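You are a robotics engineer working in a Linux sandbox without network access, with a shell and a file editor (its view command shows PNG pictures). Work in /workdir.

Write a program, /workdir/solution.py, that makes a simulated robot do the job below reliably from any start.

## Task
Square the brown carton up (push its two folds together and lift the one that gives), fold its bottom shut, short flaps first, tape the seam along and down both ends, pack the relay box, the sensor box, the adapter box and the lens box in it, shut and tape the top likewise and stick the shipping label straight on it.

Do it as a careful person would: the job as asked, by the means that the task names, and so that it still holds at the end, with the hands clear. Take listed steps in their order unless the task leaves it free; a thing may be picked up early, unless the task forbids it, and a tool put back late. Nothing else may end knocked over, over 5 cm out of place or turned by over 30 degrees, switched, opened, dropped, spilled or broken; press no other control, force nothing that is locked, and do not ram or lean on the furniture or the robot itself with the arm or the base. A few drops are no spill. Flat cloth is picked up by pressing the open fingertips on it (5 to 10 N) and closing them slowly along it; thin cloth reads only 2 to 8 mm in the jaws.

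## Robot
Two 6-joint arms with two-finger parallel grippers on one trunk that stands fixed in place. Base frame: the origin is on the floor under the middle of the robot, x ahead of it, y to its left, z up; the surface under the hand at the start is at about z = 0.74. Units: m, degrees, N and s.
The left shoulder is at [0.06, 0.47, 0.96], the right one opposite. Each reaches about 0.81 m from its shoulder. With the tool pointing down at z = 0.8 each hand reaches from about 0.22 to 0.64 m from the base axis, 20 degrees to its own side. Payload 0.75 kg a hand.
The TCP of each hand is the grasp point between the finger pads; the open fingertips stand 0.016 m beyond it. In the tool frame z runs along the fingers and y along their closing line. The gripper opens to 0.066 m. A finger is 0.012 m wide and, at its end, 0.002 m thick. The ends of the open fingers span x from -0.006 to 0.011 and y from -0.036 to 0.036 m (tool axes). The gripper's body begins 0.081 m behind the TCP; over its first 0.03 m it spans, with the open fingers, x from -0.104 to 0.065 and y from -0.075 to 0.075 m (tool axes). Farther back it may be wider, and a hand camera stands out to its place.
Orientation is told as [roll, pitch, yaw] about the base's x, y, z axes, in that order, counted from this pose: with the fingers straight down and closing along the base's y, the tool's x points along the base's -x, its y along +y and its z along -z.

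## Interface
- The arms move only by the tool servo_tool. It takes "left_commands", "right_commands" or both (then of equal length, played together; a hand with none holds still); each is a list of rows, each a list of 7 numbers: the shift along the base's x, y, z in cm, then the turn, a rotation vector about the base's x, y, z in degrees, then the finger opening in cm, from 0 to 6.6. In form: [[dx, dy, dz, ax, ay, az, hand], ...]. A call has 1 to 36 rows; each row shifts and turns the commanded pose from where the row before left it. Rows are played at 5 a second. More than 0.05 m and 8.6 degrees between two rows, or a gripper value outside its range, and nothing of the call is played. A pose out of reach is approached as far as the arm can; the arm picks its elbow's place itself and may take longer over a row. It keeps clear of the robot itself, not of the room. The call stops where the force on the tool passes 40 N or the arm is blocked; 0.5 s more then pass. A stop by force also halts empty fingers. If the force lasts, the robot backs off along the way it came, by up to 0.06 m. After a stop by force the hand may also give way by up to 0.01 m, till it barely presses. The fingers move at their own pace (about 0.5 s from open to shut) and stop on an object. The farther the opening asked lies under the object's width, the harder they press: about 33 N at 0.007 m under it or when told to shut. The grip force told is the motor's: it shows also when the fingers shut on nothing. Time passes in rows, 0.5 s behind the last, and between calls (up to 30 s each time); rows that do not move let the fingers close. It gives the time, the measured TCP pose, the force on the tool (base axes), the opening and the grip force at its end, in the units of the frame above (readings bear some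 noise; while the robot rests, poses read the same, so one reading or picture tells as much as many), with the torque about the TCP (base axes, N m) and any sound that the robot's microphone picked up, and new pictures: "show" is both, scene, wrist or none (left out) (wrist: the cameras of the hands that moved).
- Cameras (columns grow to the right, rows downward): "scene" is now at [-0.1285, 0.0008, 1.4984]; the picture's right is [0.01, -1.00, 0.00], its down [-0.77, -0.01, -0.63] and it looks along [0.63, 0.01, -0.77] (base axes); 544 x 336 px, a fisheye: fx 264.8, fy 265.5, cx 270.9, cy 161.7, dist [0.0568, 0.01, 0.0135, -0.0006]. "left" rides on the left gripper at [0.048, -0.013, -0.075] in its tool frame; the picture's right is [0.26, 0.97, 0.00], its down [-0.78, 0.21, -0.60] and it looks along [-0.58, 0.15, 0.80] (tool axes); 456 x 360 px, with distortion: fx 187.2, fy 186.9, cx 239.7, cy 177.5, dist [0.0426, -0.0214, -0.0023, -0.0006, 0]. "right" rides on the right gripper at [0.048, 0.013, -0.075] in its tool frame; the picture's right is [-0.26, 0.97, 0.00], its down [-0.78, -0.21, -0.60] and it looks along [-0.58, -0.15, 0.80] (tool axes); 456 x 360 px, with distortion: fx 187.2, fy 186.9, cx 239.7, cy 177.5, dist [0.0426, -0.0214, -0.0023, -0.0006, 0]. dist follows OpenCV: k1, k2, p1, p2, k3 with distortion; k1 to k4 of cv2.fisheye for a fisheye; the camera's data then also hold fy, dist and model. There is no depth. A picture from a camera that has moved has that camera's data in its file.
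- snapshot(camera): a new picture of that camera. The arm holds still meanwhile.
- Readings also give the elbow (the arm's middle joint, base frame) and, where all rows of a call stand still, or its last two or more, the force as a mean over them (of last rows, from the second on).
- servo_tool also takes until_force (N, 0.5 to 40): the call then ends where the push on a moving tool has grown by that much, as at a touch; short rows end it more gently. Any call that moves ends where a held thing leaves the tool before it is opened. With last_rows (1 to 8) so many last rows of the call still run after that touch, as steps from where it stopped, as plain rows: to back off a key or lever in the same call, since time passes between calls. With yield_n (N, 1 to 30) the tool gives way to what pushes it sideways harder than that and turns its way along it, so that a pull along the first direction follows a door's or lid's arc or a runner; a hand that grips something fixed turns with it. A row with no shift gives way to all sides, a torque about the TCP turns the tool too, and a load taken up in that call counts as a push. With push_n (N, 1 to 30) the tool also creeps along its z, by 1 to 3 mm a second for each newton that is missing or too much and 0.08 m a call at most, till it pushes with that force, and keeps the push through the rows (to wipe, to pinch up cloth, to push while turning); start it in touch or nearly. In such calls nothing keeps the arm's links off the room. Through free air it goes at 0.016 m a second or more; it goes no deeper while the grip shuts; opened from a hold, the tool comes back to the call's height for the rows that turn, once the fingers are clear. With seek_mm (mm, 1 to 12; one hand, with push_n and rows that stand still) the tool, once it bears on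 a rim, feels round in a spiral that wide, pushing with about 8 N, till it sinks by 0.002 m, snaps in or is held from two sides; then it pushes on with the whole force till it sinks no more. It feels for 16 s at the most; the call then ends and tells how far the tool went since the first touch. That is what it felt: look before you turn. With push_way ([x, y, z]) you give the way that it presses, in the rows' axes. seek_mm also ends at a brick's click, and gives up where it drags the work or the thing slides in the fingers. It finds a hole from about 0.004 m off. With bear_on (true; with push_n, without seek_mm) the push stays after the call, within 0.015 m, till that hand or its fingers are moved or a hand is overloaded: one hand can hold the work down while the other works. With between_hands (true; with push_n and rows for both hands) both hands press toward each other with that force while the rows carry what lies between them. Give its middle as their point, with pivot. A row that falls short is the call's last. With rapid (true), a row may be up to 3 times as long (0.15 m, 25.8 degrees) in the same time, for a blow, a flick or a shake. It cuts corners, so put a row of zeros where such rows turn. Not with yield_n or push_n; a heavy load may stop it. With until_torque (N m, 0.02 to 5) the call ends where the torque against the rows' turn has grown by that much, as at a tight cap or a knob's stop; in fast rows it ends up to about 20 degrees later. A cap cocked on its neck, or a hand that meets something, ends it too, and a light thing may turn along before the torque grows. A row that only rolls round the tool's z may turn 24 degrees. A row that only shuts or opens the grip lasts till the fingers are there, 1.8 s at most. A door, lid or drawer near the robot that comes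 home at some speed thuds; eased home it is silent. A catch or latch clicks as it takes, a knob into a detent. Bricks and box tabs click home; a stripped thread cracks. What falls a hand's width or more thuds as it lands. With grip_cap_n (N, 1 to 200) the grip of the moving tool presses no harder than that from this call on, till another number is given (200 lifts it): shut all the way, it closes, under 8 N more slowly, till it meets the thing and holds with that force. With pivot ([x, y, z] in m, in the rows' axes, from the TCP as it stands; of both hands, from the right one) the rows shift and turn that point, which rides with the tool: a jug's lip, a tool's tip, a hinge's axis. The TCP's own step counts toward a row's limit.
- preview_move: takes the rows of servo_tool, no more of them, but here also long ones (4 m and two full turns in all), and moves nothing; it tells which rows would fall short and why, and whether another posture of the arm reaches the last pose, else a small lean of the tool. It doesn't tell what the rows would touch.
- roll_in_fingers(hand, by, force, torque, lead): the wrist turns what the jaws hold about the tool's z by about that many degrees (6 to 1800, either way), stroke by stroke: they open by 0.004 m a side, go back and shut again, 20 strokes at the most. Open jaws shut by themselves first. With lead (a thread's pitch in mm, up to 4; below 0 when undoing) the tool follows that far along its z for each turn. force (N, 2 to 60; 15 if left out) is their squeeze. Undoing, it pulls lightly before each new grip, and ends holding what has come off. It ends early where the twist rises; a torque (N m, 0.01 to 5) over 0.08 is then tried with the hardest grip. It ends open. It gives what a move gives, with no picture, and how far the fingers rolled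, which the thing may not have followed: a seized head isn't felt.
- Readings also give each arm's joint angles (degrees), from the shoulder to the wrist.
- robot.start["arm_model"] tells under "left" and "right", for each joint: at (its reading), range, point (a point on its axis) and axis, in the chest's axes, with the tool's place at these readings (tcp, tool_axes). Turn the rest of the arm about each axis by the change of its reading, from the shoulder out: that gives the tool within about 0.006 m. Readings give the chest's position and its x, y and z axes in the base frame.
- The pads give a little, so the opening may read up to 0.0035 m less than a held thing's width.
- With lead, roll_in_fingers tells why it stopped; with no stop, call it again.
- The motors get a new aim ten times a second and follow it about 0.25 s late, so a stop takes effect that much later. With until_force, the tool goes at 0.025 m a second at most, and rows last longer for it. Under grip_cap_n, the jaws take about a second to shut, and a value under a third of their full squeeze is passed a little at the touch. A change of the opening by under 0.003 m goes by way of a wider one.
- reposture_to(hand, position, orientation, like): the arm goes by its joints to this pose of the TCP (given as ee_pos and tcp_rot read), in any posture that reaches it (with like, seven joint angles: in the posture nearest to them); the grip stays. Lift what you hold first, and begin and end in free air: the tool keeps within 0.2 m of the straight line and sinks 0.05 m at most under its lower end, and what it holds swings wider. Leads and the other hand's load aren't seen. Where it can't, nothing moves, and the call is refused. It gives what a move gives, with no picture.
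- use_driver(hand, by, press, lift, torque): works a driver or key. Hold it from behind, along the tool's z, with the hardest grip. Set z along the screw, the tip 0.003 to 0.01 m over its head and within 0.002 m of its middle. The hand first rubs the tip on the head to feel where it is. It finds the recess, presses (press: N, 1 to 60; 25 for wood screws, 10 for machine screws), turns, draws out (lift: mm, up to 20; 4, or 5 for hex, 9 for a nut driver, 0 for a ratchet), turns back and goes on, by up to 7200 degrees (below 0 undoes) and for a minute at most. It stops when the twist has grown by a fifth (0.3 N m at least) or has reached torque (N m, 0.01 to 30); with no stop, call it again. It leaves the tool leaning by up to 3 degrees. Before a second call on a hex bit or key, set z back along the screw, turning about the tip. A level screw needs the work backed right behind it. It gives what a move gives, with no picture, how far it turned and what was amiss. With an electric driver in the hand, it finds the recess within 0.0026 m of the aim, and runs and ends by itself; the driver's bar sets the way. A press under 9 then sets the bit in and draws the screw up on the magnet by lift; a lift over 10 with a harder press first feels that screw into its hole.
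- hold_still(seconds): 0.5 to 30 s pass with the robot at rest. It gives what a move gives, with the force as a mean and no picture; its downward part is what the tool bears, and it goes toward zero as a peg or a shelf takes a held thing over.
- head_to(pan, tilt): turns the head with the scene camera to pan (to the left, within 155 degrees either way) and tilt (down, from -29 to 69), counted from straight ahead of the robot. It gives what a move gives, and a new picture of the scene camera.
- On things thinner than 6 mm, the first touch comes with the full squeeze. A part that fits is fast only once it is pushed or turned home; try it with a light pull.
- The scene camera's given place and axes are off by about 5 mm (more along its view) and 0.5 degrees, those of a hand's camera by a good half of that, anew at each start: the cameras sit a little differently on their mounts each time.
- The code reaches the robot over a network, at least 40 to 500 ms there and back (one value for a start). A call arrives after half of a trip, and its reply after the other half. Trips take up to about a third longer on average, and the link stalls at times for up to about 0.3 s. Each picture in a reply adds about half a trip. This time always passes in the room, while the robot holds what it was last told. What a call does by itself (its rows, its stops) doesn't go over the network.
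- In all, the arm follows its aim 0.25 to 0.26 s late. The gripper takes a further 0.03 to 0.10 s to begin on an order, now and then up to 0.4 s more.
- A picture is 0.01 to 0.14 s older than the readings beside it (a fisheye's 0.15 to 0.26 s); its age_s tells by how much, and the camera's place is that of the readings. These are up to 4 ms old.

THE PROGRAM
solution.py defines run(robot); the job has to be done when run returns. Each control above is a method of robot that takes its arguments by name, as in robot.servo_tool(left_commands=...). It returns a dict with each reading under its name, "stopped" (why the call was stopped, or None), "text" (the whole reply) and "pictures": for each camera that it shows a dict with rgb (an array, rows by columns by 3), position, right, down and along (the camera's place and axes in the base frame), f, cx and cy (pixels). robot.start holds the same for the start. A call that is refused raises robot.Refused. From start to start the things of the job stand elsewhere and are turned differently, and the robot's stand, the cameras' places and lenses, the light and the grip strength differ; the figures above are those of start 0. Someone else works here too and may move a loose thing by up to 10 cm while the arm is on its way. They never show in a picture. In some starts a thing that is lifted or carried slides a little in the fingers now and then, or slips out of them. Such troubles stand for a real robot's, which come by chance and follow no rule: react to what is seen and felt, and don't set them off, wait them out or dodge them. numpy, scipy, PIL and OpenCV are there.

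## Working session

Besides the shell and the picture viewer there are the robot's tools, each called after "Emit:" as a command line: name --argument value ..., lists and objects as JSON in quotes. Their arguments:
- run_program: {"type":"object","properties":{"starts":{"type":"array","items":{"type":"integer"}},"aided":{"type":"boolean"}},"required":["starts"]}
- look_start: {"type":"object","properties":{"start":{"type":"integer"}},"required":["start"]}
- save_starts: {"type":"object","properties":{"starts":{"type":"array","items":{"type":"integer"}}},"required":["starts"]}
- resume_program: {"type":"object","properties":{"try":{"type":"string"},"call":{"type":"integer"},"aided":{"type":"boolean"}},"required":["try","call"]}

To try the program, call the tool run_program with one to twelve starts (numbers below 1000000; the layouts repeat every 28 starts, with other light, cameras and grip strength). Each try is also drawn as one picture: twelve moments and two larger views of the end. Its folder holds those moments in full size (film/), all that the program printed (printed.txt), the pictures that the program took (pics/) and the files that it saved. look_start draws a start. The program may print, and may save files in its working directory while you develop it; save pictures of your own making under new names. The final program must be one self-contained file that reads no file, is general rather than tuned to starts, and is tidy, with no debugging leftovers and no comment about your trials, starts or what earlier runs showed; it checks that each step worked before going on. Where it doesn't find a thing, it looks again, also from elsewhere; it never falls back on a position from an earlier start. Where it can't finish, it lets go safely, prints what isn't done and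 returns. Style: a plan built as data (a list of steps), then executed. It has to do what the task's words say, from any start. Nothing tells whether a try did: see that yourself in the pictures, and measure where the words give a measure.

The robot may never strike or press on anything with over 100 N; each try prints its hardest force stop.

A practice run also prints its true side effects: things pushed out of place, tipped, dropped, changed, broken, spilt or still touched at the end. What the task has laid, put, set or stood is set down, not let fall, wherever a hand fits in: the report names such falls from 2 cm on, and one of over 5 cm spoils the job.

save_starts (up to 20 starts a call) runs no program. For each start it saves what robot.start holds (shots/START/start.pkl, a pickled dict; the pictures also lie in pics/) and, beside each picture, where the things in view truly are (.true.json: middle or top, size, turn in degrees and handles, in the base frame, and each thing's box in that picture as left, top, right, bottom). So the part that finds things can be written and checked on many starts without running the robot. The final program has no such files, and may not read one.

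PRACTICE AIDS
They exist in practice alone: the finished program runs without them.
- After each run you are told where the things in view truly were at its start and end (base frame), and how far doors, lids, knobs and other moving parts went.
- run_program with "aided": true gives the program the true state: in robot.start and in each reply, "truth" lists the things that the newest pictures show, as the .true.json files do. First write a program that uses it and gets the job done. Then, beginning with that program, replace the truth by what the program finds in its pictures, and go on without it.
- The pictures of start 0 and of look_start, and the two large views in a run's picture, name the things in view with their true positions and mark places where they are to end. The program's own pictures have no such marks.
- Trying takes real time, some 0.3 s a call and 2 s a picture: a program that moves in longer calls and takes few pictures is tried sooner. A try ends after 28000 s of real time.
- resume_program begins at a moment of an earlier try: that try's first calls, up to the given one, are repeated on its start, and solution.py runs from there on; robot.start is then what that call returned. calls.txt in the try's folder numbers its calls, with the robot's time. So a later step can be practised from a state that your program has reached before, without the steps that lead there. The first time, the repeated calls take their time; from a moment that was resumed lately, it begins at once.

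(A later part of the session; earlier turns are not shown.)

View /workdir/view/a.png

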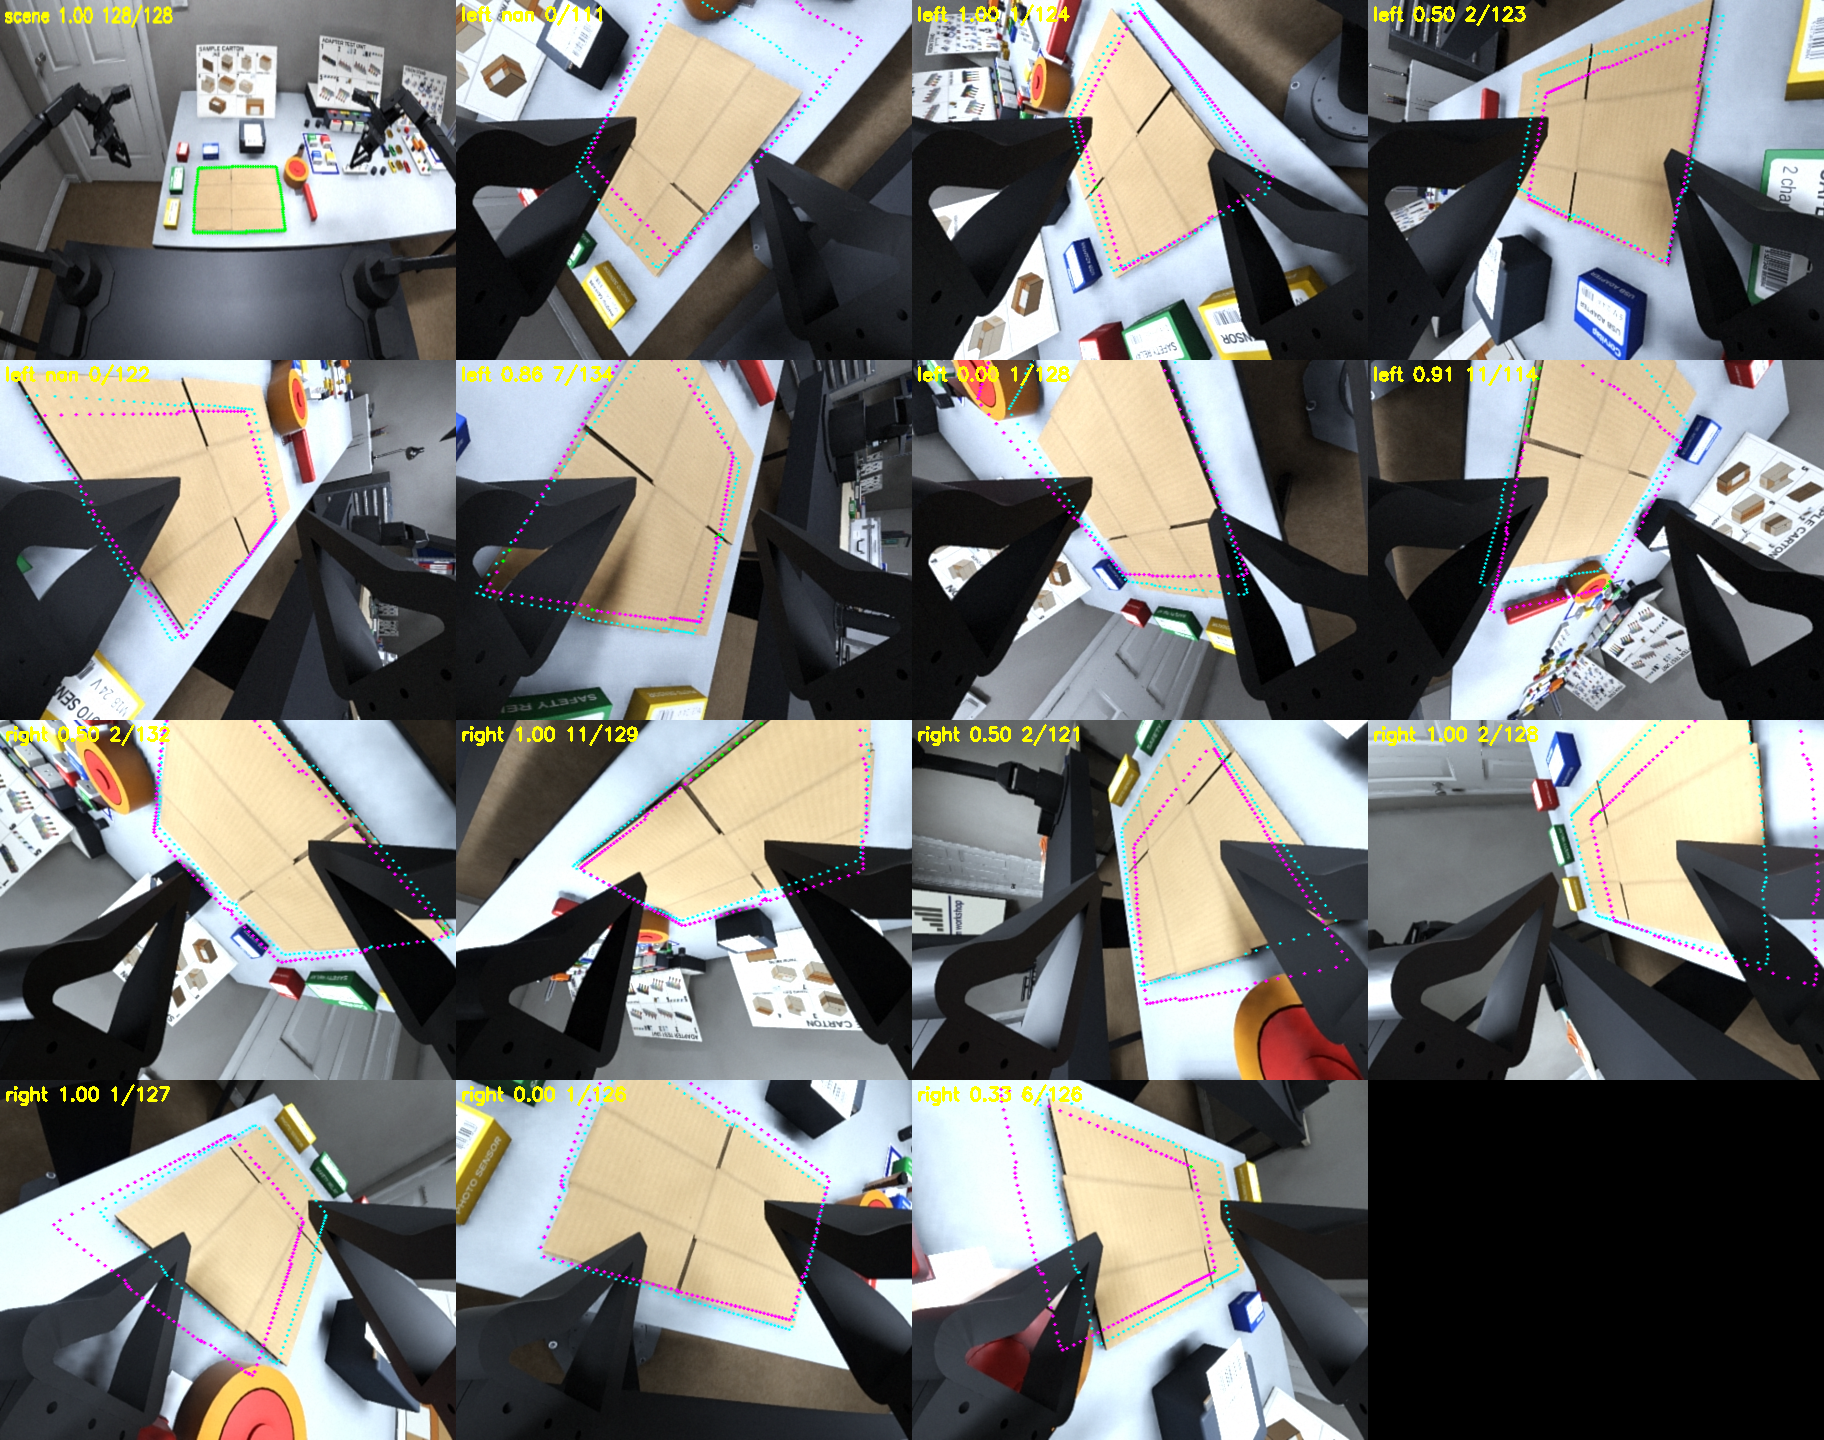

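```bash
cd /workdir; wc -l src/*.py; cat src/c_vision.py
```

```text
  164 src/a_geometry.py
  332 src/b_arms.py
  236 src/c_vision.py
  114 src/d_things.py
  161 src/e_survey.py
  366 src/f_carton.py
  329 src/g_tape.py
  244 src/h_pack.py
  113 src/i_label.py
   86 src/k_plan.py
 2145 total
# ---------------------------------------------------------------- pictures

# Hue, its half width, and the least saturation and brightness, once the table reads white.
COLOURS = {"card": (35, 14, 0.2, 0.1), "roll": (33, 14, 0.36, 0.1), "yellow": (49, 10, 0.3, 0.12),
           "green": (130, 35, 0.2, 0.1), "red": (2, 14, 0.3, 0.12), "blue": (228, 25, 0.25, 0.1)}


def ramp(values, middle, half_width):
    return np.clip(0.5 + (values - middle) / (2 * half_width), 0, 1).astype(np.float32)


def sample(image, pixels):
    if not pixels.size:
        return np.zeros(pixels.shape[:-1] + image.shape[2:])
    flat = np.clip(pixels, -1e3, 1e4).astype(np.float32).reshape(-1, pixels.shape[-2], 2)
    parts = [cv2.remap(image, flat[k:k + 30000], None, cv2.INTER_LINEAR) for k in range(0, len(flat), 30000)]
    return np.concatenate(parts).reshape(pixels.shape[:-1] + image.shape[2:])


class View:
    """A picture with its camera. T is the camera's pose: right, down, along, place."""

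    def __init__(self, picture):
        self.rgb = np.asarray(picture["rgb"], np.float32)
        self.fisheye = picture["model"] == "fisheye"
        self.dist = np.array(picture["dist"], float)
        self.focal, self.centre = np.array([picture["f"], picture["fy"]]), np.array([picture["cx"], picture["cy"]])
        self.T = pose(picture["position"], axes(picture["along"], x=np.array(picture["right"])))
        self.hue = self.saturation = self.value = None
        self.maps = {}

    def project(self, points, T=None):
        x, y, z = np.moveaxis(at(inv(self.T if T is None else T), points), -1, 0)
        d = self.dist
        if self.fisheye:
            r = np.hypot(x, y) + 1e-12
            t = np.arctan2(r, z)
            k = t * (1 + d[0] * t ** 2 + d[1] * t ** 4 + d[2] * t ** 6 + d[3] * t ** 8) / r
            u, v = x * k, y * k
        else:
            z = np.maximum(z, np.hypot(x, y) / 2 + 1e-9)
            x, y = x / z, y / z
            r2 = x * x + y * y
            k = 1 + d[0] * np.minimum(r2, 2.5) + d[1] * np.minimum(r2, 2.5) ** 2 + d[4] * np.minimum(r2, 2.5) ** 3
            u = x * k + 2 * d[2] * x * y + d[3] * (r2 + 2 * x * x)
            v = y * k + 2 * d[3] * x * y + d[2] * (r2 + 2 * y * y)
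        return np.stack([u, v], -1) * self.focal + self.centre

    def table_colour(self):
        """The colour of the bare table in this picture, and so the camera's white."""
        spots = np.stack(np.meshgrid(np.arange(0.28, 0.7, 0.005), np.arange(-0.42, 0.25, 0.005), TABLE), -1)
        colours = sample(self.rgb, self.project(spots.reshape(-1, 3)))
        top = colours.max(1)
        grey = colours[(colours.min(1) > 0.72 * top) & (top > 90)]
        expect(len(grey) > 50, "the table is not in view")
        unclipped = grey[grey.max(1) < 250]
        tint = np.median(unit(unclipped if len(unclipped) > 50 else grey), 0)
        return tint / tint.max() * np.percentile(grey.max(1), 75)

    def balance(self, white):
        even = (self.rgb / white).astype(np.float32)
        self.hue, self.saturation, self.value = cv2.split(cv2.cvtColor(even, cv2.COLOR_RGB2HSV))

    def map(self, colour):
        """How much each pixel has this colour, from 0 to 1."""
        if colour not in self.maps:
            grey = 1 - ramp(self.saturation, 0.2, 0.06)
            if colour == "light":
                share = grey * (0.6 + 0.4 * ramp(self.value, 0.36, 0.08)) * ramp(self.value, 0.14, 0.04)
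            elif colour == "white":
                share = grey * ramp(self.value, 0.75, 0.1)
            elif colour == "bright":
                share = np.maximum(ramp(self.value, 0.36, 0.08), ramp(self.saturation * self.value, 0.08, 0.03))
            else:
                hue, width, saturation, value = COLOURS[colour]
                share = ((1 - ramp(np.abs(wrap(self.hue - hue)), width, 4))
                         * ramp(self.saturation, saturation, 0.06) * ramp(self.value, value, 0.04))
            self.maps[colour] = cv2.GaussianBlur(share, (0, 0), 0.6)
        return self.maps[colour]


class Rim:
    """Points on the outline that a shape, a list of prisms, shows to a camera.

    The outline is that against a background of the colour named behind. With none named,
    it is the outline of each coloured part against whatever else.
    """

    def __init__(self, shape, T, view, spacing=3.0, behind="light"):
        eye = at(inv(T), view.T[:3, 3])
        self.view, self.behind = view, behind
        points, ways, colours = [], [], []
        for body in shape:
            for a, b in body.edges if body.colour else ():
                pixel = np.linalg.norm(a - eye) / view.focal[0]
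                count = int(np.linalg.norm(b - a) / pixel / spacing + 0.7)
                points += [a + (b - a) * (k + 0.5) / count for k in range(count)]
                ways += [b - a] * count
                colours += [body.colour] * count
        points, ways, colours = np.array(points), unit(ways), np.array(colours)
        across = unit(np.cross(ways, points - eye)) * np.linalg.norm(points - eye, axis=1)[:, None] / view.focal[0]

        def covered(*offsets):
            depths = np.array([[body.depth(eye, points + o * across) for body in shape] for o in offsets]).min(0)
            alike = np.array([(colours == body.colour) | bool(behind) for body in shape])
            return np.any((depths < 0.97) | (alike & np.isfinite(depths)), 0)

        left, right = covered(-2, -0.05), covered(2, 0.05)
        keep = left != right
        self.points, self.colours = points[keep], colours[keep]
        self.ways = (ways * np.where(right, -1, 1)[:, None])[keep]

    def pixels(self, T, camera=None):
        """Where the points are in the picture, and the way out of the shape there."""
        spots = self.view.project(self.points @ np.swapaxes(T[..., :3, :3], -1, -2) + T[..., None, :3, 3], camera)
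        ahead = (self.points + 0.001 * self.ways) @ np.swapaxes(T[..., :3, :3], -1, -2) + T[..., None, :3, 3]
        along = self.view.project(ahead, camera) - spots + 1e-9
        return spots, unit(along[..., ::-1] * [1, -1])

    def own_colour(self, pixels):
        """How much the picture has each point's colour at its pixels; the points run along the last axis but one."""
        shares = [sample(self.view.map(colour), pixels) * (self.colours == colour) for colour in set(self.colours)]
        return sum(shares, np.zeros(pixels.shape[:-1]))

    def background(self, pixels):
        return sample(self.view.map(self.behind), pixels) if self.behind else 1 - self.own_colour(pixels)

    def shown(self, T):
        """Which points have no black thing, such as an arm, on or beside them."""
        spots, out = self.pixels(T)
        return sample(self.view.map("bright"), spots + np.array([-2, 2])[:, None, None] * out).min(0) > 0.5

    def score(self, poses, gap):
        """For each pose, the part of the outline that has the shape inside it and the background outside."""
        spots, out = self.pixels(poses)
        inner, outer = spots - gap * out, spots + gap * out
        inside, outside = self.own_colour(inner), self.background(outer)
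        return np.mean(inside * outside - 0.3 * self.own_colour(outer), -1)

    def edges(self, T, reach, camera=None):
        """Finds the edge of the shape within reach pixels of each point: which points, where, and its normal."""
        spots, out = self.pixels(T, camera)
        offsets = np.arange(-reach - 2, reach + 2.1, 0.5)
        line = spots + offsets[:, None, None] * out
        inside, outside = self.own_colour(line), self.background(line)
        rgb = sample(self.view.rgb, line)
        slope = np.linalg.norm(rgb[5:-3] - rgb[3:-5], axis=-1)
        fitting = np.maximum(inside[:-8], inside[2:-6]) * np.maximum(outside[8:], outside[6:-2])
        offsets = offsets[4:-4, None]
        best, each = np.argmax(fitting * slope / (1 + (offsets / reach) ** 2), 0), np.arange(len(spots))
        weights = np.maximum(slope - 0.5 * slope[best, each], 0) * (np.abs(offsets - offsets[best, 0]) < 1.3) + 1e-9
        found = fitting[best, each] > 0.35
        place = spots + out * (np.sum(weights * offsets, 0) / weights.sum(0))[:, None]
        return found, place[found], out[found]

    def misses(self, edges, T, camera=None):
        found, place, out = edges
        return np.sum((place - self.view.project(at(T, self.points[found]), camera)) * out, 1)


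def improve(misses, x, spread, scale):
    """Robust Gauss-Newton steps on misses in pixels; spread is how far each unknown is expected to lie from 0."""
    spread, free = np.array(spread, float), np.flatnonzero(spread)
    now = misses(x)
    J = np.column_stack([(misses(x + 0.01 * spread * (np.arange(len(x)) == k)) - now) / 0.01 for k in free])
    step, scaled = np.zeros(len(free)), x[free] / spread[free]
    for _ in range(5):
        weights = 0.5 / (1 + ((now + J @ step) / scale) ** 2) / max(1.0, scale) ** 2
        step = -np.linalg.solve(J.T @ (J * weights[:, None]) + np.eye(len(free)), J.T @ (weights * now) + scaled)
    x = x.copy()
    x[free] += step * spread[free]
    return x


def nudge(x):
    """The pose given by a shift and a rotation vector; two more numbers, if given, skew y along x and along z."""
    T = pose(x[:3], from_rotvec(x[3:6]))
    if len(x) > 6:
        T[:3, 0] += T[:3, 1] * np.radians(x[6])
        T[:3, 2] += T[:3, 1] * np.radians(x[7])
    return T


def on_table(shift=0.02, turn=10.0, skew=0.0, lean=0.0):
    """The freedom of a thing that rests on the table, as a spread for fit."""
    return [shift, shift, 0, 0, 0, turn, skew, lean]


class Fit:
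    """The pose T near a guess at which a shape's outline lies on the edges in the pictures.

    Its quality is the part of the outline, as far as nothing dark hides it, that does so.
    """

    def __init__(self, views, shape, guess, spread, reach=4, behind="light", pivot=np.zeros(3)):
        def moved(x):
            return guess @ pose(pivot) @ nudge(x) @ pose(-pivot)

        x, spread = np.zeros(9), [*spread, 0.3]
        for reach in [reach * 0.6 ** k for k in range(8) if reach * 0.6 ** k > 3] + [3, 2.5, 2]:
            self.rims = [Rim(shape, moved(x), view, 2.0, behind) for view in views]
            self.edges = [rim.edges(moved(x), reach) for rim in self.rims]
            x = improve(lambda v: self.misses(moved(v)) - v[8], x, spread, max(0.5, reach / 3))
        self.T, self.lean = moved(x[:6]), x[7]
        self.count = int(np.sum(np.abs(self.misses(moved(x)) - x[8]) < 0.9))
        shown = sum(np.sum(found | rim.shown(moved(x))) for rim, (found, _, _) in zip(self.rims, self.edges))
        self.quality = self.count / max(shown, 0.4 * sum(len(rim.points) for rim in self.rims), 1)
        self.x, self.full = x, moved(x)  #D

    def misses(self, T):
        return np.concatenate([rim.misses(edges, T) for rim, edges in zip(self.rims, self.edges)])


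def search(view, shape, centre, shift, turn, behind="light"):
    """The few poses on a grid about a level pose at which a shape suits the picture best."""
    pixel = np.linalg.norm(centre[:3, 3] - view.T[:3, 3]) / view.focal[0]
    size = max(np.linalg.norm(body.corners[:, :2], axis=1).max() for body in shape)
    step = max(2 * pixel, min(shift / 12, size / 6))
    steps = np.arange(-round(shift / step), round(shift / step) + 1) * step
    shifts = np.stack(np.meshgrid(steps, steps, 0.0), -1).reshape(-1, 3)
    count, found = round(np.radians(turn) * size / step), []
    for angle in np.arange(-count, count + 1) * np.degrees(step / size):
        T = centre @ pose(R=rot(Z, angle))
        poses = np.repeat(T[None], len(shifts), 0)
        poses[:, :3, 3] += shifts
        scores = Rim(shape, T, view, size / pixel / 6, behind).score(poses, 0.7 * step / pixel)
        found += [(scores[k], poses[k]) for k in np.argsort(-scores)[:2]]
    return [T for _, T in sorted(found, key=lambda entry: -entry[0])[:4]], 1.5 * step / pixel + 1


def locate(view, shape, centre, shift, turn, spread=on_table(), behind="light"):
    """Searches for a shape and fits it."""
    guesses, reach = search(view, shape, centre, shift, turn, behind)
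    return max((Fit([view], shape, T, spread, reach, behind) for T in guesses), key=lambda fit: fit.quality)
```

```bash
cd /workdir; cat src/e_survey.py; cat /tmp/a.py; cat dev/lib.py
```

```text
# ---------------------------------------------------------------- finding things

# Places for a hand's camera, from the middle of the flat carton, and its roll there.
VIEWPOINTS = {
    "left": [(-0.15, -0.05, 0.28, -120), (-0.15, 0.2, 0.2, -30), (0.05, 0.25, 0.2, 0), (0.05, 0.25, 0.2, -150),
             (0.15, 0.15, 0.2, -120), (-0.2, -0.05, 0.2, -60), (-0.2, 0.1, 0.24, 90)],
    "right": [(-0.2, 0.0, 0.2, -60), (-0.2, 0.1, 0.2, 30), (0.15, -0.2, 0.2, 120), (0.0, -0.25, 0.2, 180),
              (-0.05, -0.25, 0.2, 30), (-0.1, 0.1, 0.24, 150), (0.05, -0.25, 0.2, 0)]}


def eye_pose(hand, eye, target, roll):
    """The pose in which a hand's camera is at the eye and sees the target beside the fingers."""
    R = axes(np.subtract(target, eye), x=-X) @ rot(Z, roll) @ rot(Y, 25)
    return pose(eye - R @ (np.array([0.048, -0.013 * SIDE[hand], -0.075]) - TIP), R)


def adjust(rig, shots, carton):
    """Finds the joints' offsets and the cameras' mounts that explain all pictures of the flat carton.

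    Takes them over, and gives the part of the outline that they explain for the worst camera.
    """
    cameras = (*HANDS, "scene")
    joints, hand_mount, head_mount = [0.8, 0.4, 0.4, 2.0, 1.3, 3.5], [0.003] * 3 + [0.3] * 3, [0.006] * 3 + [0.6] * 3
    spread = np.r_[joints * 2, hand_mount * 2, head_mount, on_table(0.05, 10)[:6], [0.3] * 3]
    x = np.zeros(len(spread))

    def camera_pose(camera, q, view, x):
        k = cameras.index(camera)
        moved = np.eye(4) if q is None else rig.arms[camera].fk(q + x[6 * k:6 * k + 6]) @ inv(rig.arms[camera].fk(q))
        return moved @ view.T @ nudge(x[12 + 6 * k:18 + 6 * k])

    def misses(x):
        return [rim.misses(found, carton @ nudge(x[30:36]), camera_pose(*shot, x)) - x[36 + cameras.index(shot[0])]
                for shot, rim, found in zip(shots, rims, edges)]

    rims = [Rim(flat_carton(), carton, view, 3.0 if q is None else 6.0) for _, q, view in shots]
    for reach in (32, 24, 16, 10, 6, 3, 2.5, 2):
        edges = [rim.edges(carton @ nudge(x[30:36]), reach, camera_pose(*shot, x)) for shot, rim in zip(shots, rims)]
        x = improve(lambda v: np.concatenate(misses(v)), x, spread, max(0.5, reach / 4))
    for k, camera in enumerate(cameras):
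        rig.mounts[camera] = rig.mounts[camera] @ nudge(x[12 + 6 * k:18 + 6 * k])
    for k, arm in enumerate(rig.arms.values()):
        arm.offset = arm.offset + x[6 * k:6 * k + 6]
        arm.read(rig.readings)
        arm.aim = arm.aim + x[6 * k:6 * k + 6]
        arm.goal = arm.fk(arm.aim)
    good = {camera: np.mean(np.abs(np.concatenate([m for shot, m in zip(shots, misses(x)) if shot[0] == camera])) < 1.2)
            for camera in cameras}
    note("adjust", x[:12].round(2), (x[12:30] * np.tile([1e3] * 3 + [1] * 3, 3)).round(1), x[36:].round(2), {k: round(v, 2) for k, v in good.items()}, show(carton @ nudge(x[30:36])))  #D
    adjust.last = (shots, rims, edges, misses(x), [camera_pose(*s, x) for s in shots], carton @ nudge(x[30:36]), x)  #D
    return min(good.values())


class Job(Rig):
    """The robot with what it knows of the things of the job."""

    def __init__(self, robot):
        super().__init__(robot)
        feeder = block((-0.033, 0.085), both(0.06), (-FEEDER, 0))
        self.carton = Carton()
        self.gun = Thing("tape gun", gun_shape(), level(0.6, -0.33, 0, TABLE + 0.029), 0.5, 180)
        self.label = Thing("label", label_shape(), level(0.64, -0.1, 0, TABLE + FEEDER), 0.6, 45, None, [feeder])
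        self.boxes = {name: Thing(name + " box", box_shape(name), level(0.5, 0.1, 0), 0.42, 90) for name in BOXES}
        self.things.append(Thing("robot's deck", [block((-0.3, 0.205), both(0.6), (0, 0.835))], np.eye(4), 0, 0))
        self.edge = self.gun_place = self.gun_grip = self.middle = self.label_turn = None
        self.gun_lie, self.taken_at = FLAT, {}

    def place(self, x, y, yaw, z=TABLE):
        """A place for the carton. It moves with the table, as far as the arms can follow."""
        aside = self.edge - np.clip(self.edge, 0.28, 0.31)
        return level(x, y + np.clip(aside, -0.02, 0.04), yaw, z)

    def free_hands(self):
        return [hand for hand in HANDS if self.arms[hand].holds is None]

    def outlooks(self, thing, cameras):
        """Pictures in which a thing may show: as the robot stands, with the hands aside, and from above it."""
        yield [self.look(camera) for camera in cameras]
        note("look again for", thing.name)  #D
        for hand in self.free_hands():
            if self.arms[hand].goal[2, 3] < 0.95:
                self.lift(0.05, hand)
            self.park(hand)
        yield [self.look("scene")]
        for hand in sorted(self.free_hands(), key=lambda hand: -SIDE[hand] * thing.T[1, 3])[:1]:
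            target = thing.T[:3, 3]
            self.travel(hand, eye_pose(hand, target + [-0.14, 0.1 * SIDE[hand], 0.34], target, 0), grip=OPEN)
            yield [self.look(hand)]

    def best_fit(self, thing, views):
        """Looks for a thing where it was, then around there, then all over its part of the table."""
        fits, centre = [], pose(thing.area, thing.T[:3, :3])
        for T, shift, turn in ((thing.T, 0.015, 6), (thing.T, 0.13, thing.turn), (centre, 0.22, thing.turn)):
            guesses = [locate(view, thing.shape, T, shift, turn, thing.spread, thing.behind).T for view in views]
            fits += [Fit(views, thing.shape, T, thing.spread, 3 * len(views), thing.behind) for T in guesses]
            best = max(fits, key=lambda fit: fit.count * fit.quality)
            if best.quality > (0.85 if shift < 0.1 else thing.quality + 0.15) and thing in self.things:
                break
        return best

    def find(self, thing, *cameras):
        """Looks where a thing is now, and gives its pose."""
        for number, views in enumerate(self.outlooks(thing, cameras or ["scene"])):
            best = self.best_fit(thing, views)
            seen(thing, best)  #D
            surprise = number == 0 and thing in self.things and apart(best.T, thing.T)[0] > 0.03
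            if best.quality >= thing.quality + 0.25 * surprise:
                thing.T = best.T
                if thing is self.carton and abs(wrap(yaw_of(best.T) - 50)) > 90 and thing.upper == SHUT:
                    thing.T = best.T @ pose(R=rot(Z, 180))
                self.things += [thing] * (thing not in self.things)
                return thing.T
        raise Trouble(f"the {thing.name} is not to be seen as it should be")

    def approach(self, thing, hover, *cameras):
        """Has hover take the hands near a thing, till a new look finds it where it was before they came."""
        for _ in range(4):
            hover(thing.T)
            before, goals = thing.T, [arm.goal for arm in self.arms.values()]
            if near(before, self.find(thing, *cameras), 0.015, 10):
                if any(arm.goal is not goal for arm, goal in zip(self.arms.values(), goals)):
                    hover(thing.T)
                return thing.T
            note("MOVED", thing.name)  #D
        raise Trouble(f"the {thing.name} does not stay in one place")


def calibrate(job):
    """Learns how the joints and the cameras truly sit, from pictures of the flat carton."""
    job.take(job.robot.head_to(pan=0, tilt=50))
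    job.park(*HANDS)
    carton = job.find(job.carton)
    shots = [("scene", None, job.look("scene"))]
    for hand in HANDS:
        for *eye, roll in VIEWPOINTS[hand]:
            T = eye_pose(hand, carton[:3, 3] + eye, carton[:3, 3], roll)
            if job.arms[hand].posture(T)[1] < 0.01:
                job.travel(hand, T, grip=OPEN)
                view = job.look(hand)
                shots.append((hand, job.arms[hand].q, view))
        job.park(hand)
    expect(near(carton, job.find(job.carton), 0.004, 1.5), "the carton was moved meanwhile")
    expect(adjust(job, shots, carton) > 0.6, "the cameras do not agree with each other")


def left_edge(view):
    """How far the table reaches to the left."""
    ys = np.arange(0, 0.45, 0.002)
    spots = np.array([[(x, y, TABLE) for x in np.arange(0.265, 0.42, 0.005)] for y in ys])
    bare = np.percentile(sample(view.map("light"), view.project(spots)), 90, axis=1)
    return ys[np.argmax(np.cumsum(bare - 0.15))]


def find_all(job):
    job.edge = left_edge(job.look("scene"))
    note("edge", job.edge)  #D
    expect(job.edge > 0.1, "the table's edge is not to be seen")
    for thing in (job.carton, job.gun, job.label, *job.boxes.values()):
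        job.find(thing)


import sys;sys.path.insert(0,'/workdir/dev')
from lib import *
rig,S,P=shots_of('072_start103',38)
print([s[0] for s in S])
C=locate(S[0][2],flat_carton(),level(.4,-.05,0),.16,45).T
adjust(rig,S[1:-1],C)
shots,rims,edges,ms,cams,T,x=adjust.last
ims=[]
for (c,q,v),rim,e,m,cam in zip(shots,rims,edges,ms,cams):
    im=canvas(v,1);uv=rim.pixels(T,cam)[0];ok=np.zeros(len(uv),bool);ok[e[0]]=np.abs(m)<1.2
    dots(im,rim.pixels(C)[0],(255,255,0),1,.8)
    dots(im,uv[ok],(0,255,0),1,1.2);dots(im,uv[~ok],(255,0,255),1,1.2);cv2.putText(im,'%s %.2f %d/%d'%(c,np.mean(np.abs(m)<1.2),len(m),len(uv)),(5,20),0,.6,(0,255,255),2);ims.append(cv2.resize(im,(456,360)))
ims+=[ims[0]*0]*(16-len(ims))
cv2.imwrite('view/a.png',np.vstack([np.hstack(ims[i:i+4]) for i in range(0,16,4)]))
import json,pickle,glob,sys,time,os
def note(*a,**k): print(*a)
for f in sorted(glob.glob('/workdir/src/*.py')): exec(compile(open(f).read(),f,'exec'))
sys.path.insert(0,'/workdir/dev')
from mont import mont
np.set_printoptions(precision=4,suppress=True,linewidth=200)
def loadv(f,white=None):
    c=json.load(open(f[:-4]+'.json')); c['rgb']=cv2.imread(f)[:,:,::-1].copy(); v=View(c); v.balance(v.table_colour() if white is None else white); return v
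def canvas(v,s=2): return cv2.resize(v.rgb[:,:,::-1].astype(np.uint8),None,fx=s,fy=s,interpolation=cv2.INTER_CUBIC)
def dots(im,uv,col,s=2,r=1):
    for p in np.reshape(uv,(-1,2)):
        if np.abs(p).max()<5000: cv2.circle(im,(int((p[0]+.5)*s*8-4),int((p[1]+.5)*s*8-4)),int(r*8),col,-1,cv2.LINE_AA,3)
def draw(im,fit,s=2,k=0,r=1):
    rim,e=fit.rims[k],fit.edges[k];uv=rim.pixels(fit.full)[0];ok=np.zeros(len(uv),bool);ok[e[0]]=np.abs(rim.misses(e,fit.full)-fit.x[8])<.8
    dots(im,uv[ok],(0,255,0),s,r);dots(im,uv[~ok],(255,0,255),s,r)
def recs(run):
    f=open(sorted(glob.glob(f'/workdir/runs/{run}*'))[0]+'/rec.pkl','rb');out=[]
    while True:
        try: out.append(pickle.load(f))
        except EOFError: return out
def show(T): return '(%.1f %.1f %.1f y%.1f)'%(*(T[:3,3]*1000),yaw_of(T))
class Player:
    """a rig that only reads what a run recorded"""
    Refused=KeyError
    def __init__(s,run): s.R=recs(run);s.start=s.R[0];s.k=0
    def snapshot(s,camera): return s.R[s.k][2]
def shots_of(run,upto=None):
    P=Player(run);rig=Rig(P);out=[]
    for k in range(1,upto or len(P.R)):
        P.k=k;n,kw,r=P.R[k]
        if n=='snapshot':
            c=kw['camera'];v=rig.look(c);out.append((c,rig.arms[c].q if c in HANDS else None,v))
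        else: rig.take(r)
    return rig,out,P
def rig22(run):
    """rig for old runs on start 22 with the calibration of 041"""
    if not os.path.exists('/tmp/c22.pkl'):
        rig,S,P=shots_of('041_start22');adjust(rig,S[:-1],locate(S[0][2],flat_carton(),level(.4,-.05,0),.16,45).T)
        pickle.dump((rig.mounts,{h:a.offset for h,a in rig.arms.items()},rig.whites),open('/tmp/c22.pkl','wb'))
    m,o,w=pickle.load(open('/tmp/c22.pkl','rb'));P=Player(run);rig=Rig(P);rig.mounts=m;rig.whites=w
    for h in HANDS: rig.arms[h].offset=o[h]
    return rig,P
def view_at(rig,P,k):
    for j in range(max(1,k-6),k): rig.readings.update(P.R[j][2])
    P.k=k;return rig.look(P.R[k][1]['camera'])
def truth_at(P,k): return {t['name'].replace('brown carton','c').strip():t for t in P.R[k][2].get('truth',[])}
def job_at(run,n):
    exec(open('/workdir/dev/restore.py').read(),globals());d={};exec(open(f'/workdir/dev/st/{run}_{n}.py').read(),d)
    P=Player.__new__(Player);P.start=pickle.load(open(f'/workdir/runs/{run}/rec.pkl','rb'));job=Job(P);restore(job,d['STATE']);return job
```

```bash
cd /workdir; cat src/b_arms.py | sed -n 95,332p; cat src/d_things.py
```

```text
    def stretch(self, T):
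        return np.linalg.norm(at(T, self.WRIST) - self.shoulder)

    def balls(self, q, grip=None):
        """Balls that cover the forearm, the hand and its load: rows of x, y, z and radius."""
        T, _, points = self.chain(q)
        tips = [[0, side * (grip or self.grip) / 2, -0.01, 0.01] for side in (-1, 1)]
        hand = np.vstack([tips, self.BALLS, self.load])
        forearm = np.linspace(points[2], points[4], 6)
        return np.vstack([np.c_[at(T, hand[:, :3]), hand[:, 3]], np.c_[forearm, np.full(6, 0.04)]])

    def levers(self, q):
        """Each joint's lever for the weight of the hand."""
        T, ways, points = self.chain(q)
        return np.cross(ways, at(T, [0, 0, -0.126]) - points)[:, 2]

    def lead(self, q):
        """The angles to ask for so that sag, load and friction leave the joints at q."""
        lever = self.levers(q)
        play = self.PLAY + self.PLAY_PER_LEVER * np.abs(lever)
        T, ways, points = self.chain(q)
        give = self.GIVE * (np.cross(ways, at(T, self.contact) - points) @ self.push
                            + np.cross(ways, at(T, self.middle) - points)[:, 2] * self.weight)
        return q - self.offset + self.SAG_PER_LEVER * lever + self.slip * play + give

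    def command_for(self, q):
        self.slip, self.aim = np.clip(self.slip + (q - self.aim) / 0.06, -1, 1), q
        return self.fk(self.lead(q)) @ pose(-TIP)

    def row(self, q=None):
        """The next row for servo_tool, which takes the joints to q."""
        old = self.command @ pose(-TIP)
        new = old if q is None else self.command_for(q)
        far, angle = apart(old, new)
        new = between(old, new, min(1.0, 0.049 / max(far, 1e-9), 8.5 / max(angle, 1e-9)))
        self.command = new @ pose(TIP)
        shift, turn = new[:3, 3] - old[:3, 3], rotvec(new[:3, :3] @ old[:3, :3].T)
        return [float(v) for v in (*(100 * shift), *turn, min(6.6, 100 * self.grip))]

    def take_back(self, rows):
        """Goes on from where the hand is, after these rows were left out."""
        T = self.command @ pose(-TIP)
        for row in reversed(rows):
            T = pose(T[:3, 3] - np.array(row[:3]) / 100, from_rotvec(row[3:6]).T @ T[:3, :3])
        self.restart()
        self.command = T @ pose(TIP)


def within_reach(arm, T, limit=0.59):
    """The pose, leant toward the shoulder as far as it takes for the arm to reach it."""
    axis = np.cross(Z, arm.shoulder - T[:3, 3])
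    leant = [turned(T, T[:3, 3], axis, lean) for lean in range(0, 60, 2)]
    return next((U for U in leant if arm.stretch(U) < limit), leant[-1])


def finger_corners(grip):
    """Points on the bulging side of the two wedge-shaped fingers."""
    return np.array([(0.008 + 0.35 * back, side * (grip / 2 + outer * (0.002 + 0.36 * back)), -back)
                     for back in np.arange(0, 0.09, 0.012) for side in (-1, 1) for outer in (0, 1)])


def leg(step=0.03, rows=1, **aims):
    """A straight piece of a move.

    For either hand it may give the pose to end at (left), the opening (left_grip) and
    the force to put on what the hand touches (left_push). A hand not named holds still.
    """
    return dict(aims, step=step, rows=rows)


class Rig:
    """The robot: straight moves, moves through free air, pictures and sounds."""

    ROWS_PER_CALL = 36
    MARGIN = 0.025

    def __init__(self, robot):
        self.robot, self.readings = robot, dict(robot.start)
        self.arms = {hand: Arm(hand, self.readings) for hand in HANDS}
        self.left, self.right = self.arms["left"], self.arms["right"]
        self.mounts = {camera: np.eye(4) for camera in ("scene", *HANDS)}
        self.whites, self.things, self.sounds = {}, [], ""

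    def take(self, reply):
        self.readings.update(reply)
        self.sounds += " ".join(line for line in reply["text"].split("\n") if line.startswith("heard"))
        for arm in self.arms.values():
            arm.read(self.readings)
        return reply

    def heard(self, word):
        return word in self.sounds

    def wait(self, seconds):
        self.take(self.robot.hold_still(seconds=seconds))

    def look(self, camera):
        """A new picture, with the place at which its camera truly is."""
        view = View(self.take(self.robot.snapshot(camera=camera))["pictures"][camera])
        if camera in HANDS:
            view.T = self.arms[camera].now @ inv(self.arms[camera].reading) @ view.T
        view.T = view.T @ self.mounts[camera]
        if camera not in self.whites:
            self.whites[camera] = view.table_colour()
        view.balance(self.whites[camera])
        return view

    def play(self, rows):
        """Has the robot play rows. A row that falls short ends its call; if only by a little, the rest follows."""
        self.sounds, shortfalls = "", 0
        while any(rows.values()):
            commands = {hand + "_commands": part[:self.ROWS_PER_CALL] for hand, part in rows.items()}
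            reply = self.take(self.robot.servo_tool(**commands))
            if reply["stopped"]:
                for hand in rows:
                    self.arms[hand].restart()
                    if f"({hand} hand): the held thing left" in reply["stopped"]:
                        self.arms[hand].carry()
                raise Stopped(re.split(r";| \(the ", reply["stopped"])[0])
            short = re.search(r"out of reach.*\(row (\d+):.*short by ([\d.]+) m and ([\d.]+) degrees", reply["text"])
            rows = {hand: part[int(short[1]) if short else self.ROWS_PER_CALL:] for hand, part in rows.items()}
            shortfalls += bool(short)
            if short and (float(short[2]) > 0.009 or float(short[3]) > 5 or shortfalls > 5):
                for hand, part in rows.items():
                    self.arms[hand].take_back(part)
                raise Strayed("a hand could not follow its way")

    def go(self, *legs):
        """Moves the hands along straight legs."""
        rows = {hand: [] for hand in HANDS if any(key.startswith(hand) for part in legs for key in part)}
        for part in legs:
            count = part["rows"]
            for hand in rows:
                far, angle = apart(self.arms[hand].goal, part.get(hand, self.arms[hand].goal))
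                count = max(count, int(np.ceil(max(far / part["step"], angle / 5.5) - 1e-6)))
            for hand in rows:
                arm = self.arms[hand]
                arm.grip = part.get(hand + "_grip", arm.grip)
                if hand not in part and hand + "_push" not in part:
                    rows[hand] += [arm.row()] * count
                    continue
                start, end = arm.goal, part.get(hand, arm.goal)
                pushes = np.linspace(arm.push, part.get(hand + "_push", np.zeros(3)), count + 1)
                for k in range(1, count + 1):
                    arm.push = pushes[k]
                    q, miss = arm.ik(between(start, end, k / count), arm.aim)
                    if miss > .002 or np.abs(q - arm.aim).max() > 25: note("IK", hand, round(miss, 4), q.round(), once=1)  #D
                    rows[hand].append(arm.row(q))
                arm.goal = end
        self.play(rows)

    def insist(self, *legs):
        """The same, but where friction stops the move, it is taken up again from there."""
        for _ in range(2):
            try:
                return self.go(*legs)
            except Stopped:
                hand = next(hand for hand in HANDS if hand in legs[0])
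                nearest = np.argmin([apart(self.arms[hand].now, part[hand])[0] for part in legs])
                legs = legs[nearest:]
        return self.go(*legs)

    def clearance(self, hand, q, but=None):
        """How far an arm at q is from the table, the things on it but one, and the other arm."""
        arm, partner = (self.left, self.right) if hand == "left" else (self.right, self.left)
        balls, others = arm.balls(q), partner.balls(partner.aim)
        points = balls[:, :3]
        gaps = [points[:, 2] - TABLE, (np.linalg.norm(points[:, None] - others[:, :3], axis=2) - others[:, 3]).min(1)]
        gaps += [thing.distance(points) for thing in self.things if thing not in (arm.holds, but)]
        return (np.min(gaps, 0) - balls[:, 3]).min()

    def route(self, hand, q):
        """A way by the joints to q, arched as far as it takes to keep clear."""
        start, shares, best = self.arms[hand].aim, np.linspace(0, 1, 17), None
        ends = [self.clearance(hand, end) - 0.003 for end in (start, q)]
        wanted = np.minimum(self.MARGIN, np.minimum(ends[0] + 0.1 * shares, ends[1] + 0.1 * shares[::-1]))
        for lift, swing in itertools.product((0, 8, 16, 26, 36), (0, -15, -30)):
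            way = start + np.outer(shares, q - start) + np.outer(sin(180 * shares), [swing, -lift, 0, 0, 0, 0])
            room = min(self.clearance(hand, point) - least for point, least in zip(way, wanted))
            if best is None or room > best[0]:
                best = room, way
            if room >= 0:
                break
        if best[0] < 0 or lift or swing: note("route", hand, lift, swing, round(best[0], 3), np.round(ends, 3))  #D
        return best[1]

    def follow(self, hand, way):
        """Takes an arm along a list of joint angles, at an even pace."""
        arm = self.arms[hand]
        spans = [apart(arm.fk(a), arm.fk(b)) + (np.abs(b - a).max(),) for a, b in zip(way, way[1:])]
        times = np.r_[0, np.cumsum(np.max(np.array(spans) / [0.038, 7.0, 10.0], 1) + 1e-6)]
        moments = np.linspace(0, times[-1], int(times[-1]) + 2)[1:]
        arm.goal = arm.fk(way[-1])
        self.play({hand: [arm.row(np.array([np.interp(t, times, joint) for joint in way.T])) for t in moments]})

    def travel(self, hand, T, bend=1, grip=None):
        """Takes a hand through free air to a pose. Where the wrist hangs as it straightens, it is helped over."""
        arm = self.arms[hand]
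        q, miss = arm.posture(T, bend)
        if miss > .002: note("IK travel", hand, round(miss, 4), q.round())  #D
        expect(miss < 0.02, f"the {hand} hand cannot reach where it has to go")
        arm.grip, arm.push = arm.grip if grip is None else grip, np.zeros(3)
        way = self.route(hand, q)
        try:
            self.follow(hand, way)
        except Strayed:
            note("resync strayed", hand, arm.q.round(), q.round())  #D
            ahead = way[np.argmin([apart(arm.fk(point), arm.now)[0] for point in way]) + 1:]
            self.reposture(hand, next((point for point in ahead if point[4] * bend > 20), q))
            self.follow(hand, self.route(hand, q))
        if near(arm.now, arm.goal, 0.012, 3) and np.abs(arm.q - q).max() < 30:
            arm.trim(0.003)
        else:
            note("resync", hand, np.round(apart(arm.now, arm.goal), 3), arm.q.round(), q.round())  #D
            self.reposture(hand, q)

    def reposture(self, hand, q):
        """Has the robot itself take an arm to q, which also brings its command and ours together again."""
        arm = self.arms[hand]
        T = arm.command_for(q)
        angles = Rotation.from_matrix(T[:3, :3] @ DOWN).as_euler("xyz", degrees=True)
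        try:
            self.take(self.robot.reposture_to(hand=hand, position=T[:3, 3].tolist(), orientation=angles.tolist(),
                                              like=np.insert(q, 2, 0).tolist()))
        except self.robot.Refused as refusal:
            raise Trouble(f"the {hand} arm cannot get into its posture") from refusal
        arm.command, arm.goal = T @ pose(TIP), arm.fk(q)

    def lift(self, by, *hands):
        self.go(leg(**{hand: shifted(self.arms[hand].goal, Z * by) for hand in hands}))

    def park(self, *hands):
        """Takes hands to the side, where they hide nothing from the scene camera."""
        for hand in hands:
            side = SIDE[hand]
            self.travel(hand, pose([0.30, 0.34 * side - 0.04, 1.04], rot(X, -25 * side) @ rot(Z, -45 * side) @ DOWN))


# ---------------------------------------------------------------- the things

CARD = 0.0035
LENGTH, WIDTH = 0.21, 0.15
WALL, FLAP = 0.101, 0.0755
HALF_LENGTH, HALF_WIDTH = LENGTH / 2 + CARD, WIDTH / 2 + CARD
HALF_FLAT = (LENGTH + WIDTH) / 2
LABEL, FEEDER = 0.114, 0.075

# Length, width, height and colour.
BOXES = {"relay": (0.1, 0.056, 0.03, "green"), "sensor": (0.095, 0.05, 0.032, "yellow"),
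         "adapter": (0.075, 0.054, 0.034, "blue"), "lens": (0.06, 0.048, 0.045, "red")}


def flat_carton(opening=2.0, frame=np.eye(4)):
    """The carton folded flat, or opened by some degrees, with y from its right fold to its left one."""
    slant, left, parts = rot(X, -opening), np.array([0, HALF_FLAT, CARD]), []
    panels = ((pose(left), LENGTH, -CARD), (pose(left - LENGTH * Y, slant), WIDTH, -CARD),
              (pose(left, slant), WIDTH, CARD), (pose(left - WIDTH * slant[:, 1]), LENGTH, CARD))
    for T, size, thick in panels:
        half = WALL / 2 - CARD * (size == WIDTH)
        parts += [block(both(half), (-size, 0), (0, thick), frame @ T, "card"),
                  block(both(half + FLAP), (CARD - size, -CARD), (0, thick), frame @ T, "card")]
    return parts


def carton_shape(T, lower, upper):
    """The squared carton with its middle at T, its tube along T's z and its seams along T's y.

    The flaps at its lower and upper end are given as (long, short): 0 is straight out, 90 is shut.
    """
    parts = []
    for turn in (0, 90, 180, 270):
        short = turn in (90, 270)
        out, along = (LENGTH / 2, WIDTH / 2) if short else (WIDTH / 2, LENGTH / 2)
        half = WALL / 2 - CARD * short
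        face = T @ pose(R=rot(Z, turn)) @ pose([out + CARD / 2, 0, 0])
        parts.append(block(both(CARD / 2), both(along + CARD / 2), both(half), face, "card"))
        for end, angles in ((pose(R=rot(X, 180)), lower), (pose(), upper)):
            hinge = face @ end @ pose([0, 0, half], rot(Y, -angles[short]))
            parts.append(block(both(CARD / 2), both(along - CARD), (0, FLAP), hinge, "card"))
    return parts


# The carton in its stages, each about the point of the table under its middle, with y along the seams.
STRAIGHT, SHUT = (0, 0), (90, 90)
ON_SIDE = pose([0, 0, HALF_WIDTH], rot(Y, 90))
ON_FLAPS = pose([0, 0, WALL / 2 + FLAP])
UPRIGHT = pose([0, 0, WALL / 2 + CARD / 2])


def box_shape(name):
    length, width, height, colour = BOXES[name]
    return [block(both(length / 2), both(width / 2), (0, height), colour=colour)]


# The ways in which the tape gun comes to rest: as it is kept, and after a fall also on its back or on its roll's edge.
FLAT = pose()
ON_BACK = pose([0, 0.064, -0.002], rot(X, 180))
NOSE_DOWN, NOSE_UP = (pose(0.0245 * Z, rot(Y, tilt) @ rot(X, -90)) @ pose([0.1055, -0.06, 0]) for tilt in (46, -23))


def gun_shape(T=FLAT):
    """The tape gun with the middle of its roller at T, x from the handle to the nose and y toward the roll."""
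    hub = (0.025, 0.026) if T[2, 2] > -0.5 else (-0.0285, -0.0275)
    return [block((-0.2925, -0.165), (0.0225, 0.0435), both(0.015), T, "red"),
            disc((-0.1055, 0.06), 0.0535, (-0.027, 0.0245), T, "roll"), disc((-0.1055, 0.06), 0.0365, hub, T, "red"),
            Prism([(-0.06, 0.012), (0.0, -0.012), (0.012, 0.0), (-0.008, 0.028), (-0.05, 0.05)], -0.029, 0.027, T)]


def label_shape():
    """The label, with x from the end that overhangs its feeder to the other."""
    return [block(both(LABEL / 2), both(0.038), (-0.0003, 0), colour="white")]


class Thing:
    """Something on the table: its shape, its pose T when last seen, and how it is looked for."""

    def __init__(self, name, shape, T, quality, turn, behind="light", bulk=()):
        self.name, self.shape, self.T, self.area, self.bulk = name, shape, T, T[:3, 3], list(bulk)
        self.quality, self.turn, self.behind, self.spread = quality, turn, behind, on_table()

    def distance(self, points):
        points = at(inv(self.T), points)
        return np.min([body.distance(points) for body in self.shape + self.bulk], 0)


class Carton(Thing):
    """The carton, whose shape changes from step to step. Its pose is level and on the table."""

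    def __init__(self):
        super().__init__("carton", flat_carton(), level(0.4, -0.05, 0), 0.55, 45)
        self.opening, self.stance, self.lower, self.upper = 2, None, None, None

    def become(self, stance, lower, upper):
        self.stance, self.lower, self.upper = stance, lower, upper
        self.shape, self.quality = carton_shape(stance, lower, upper), 0.62
        self.turn = 90 if upper == SHUT else 45
        self.spread = on_table(lean=5) if stance is ON_SIDE else on_table(skew=2)

    def flaps(self, long, short):
        self.become(self.stance, self.lower, (long, short))

    @property
    def hinges(self):
        """The frame in the middle of the upper end, level with the long flaps' hinges."""
        return self.T @ self.stance @ pose([0, 0, WALL / 2])

    @property
    def top(self):
        """The same on the surface of the shut flaps."""
        return self.hinges @ pose([0, 0, CARD / 2])
```

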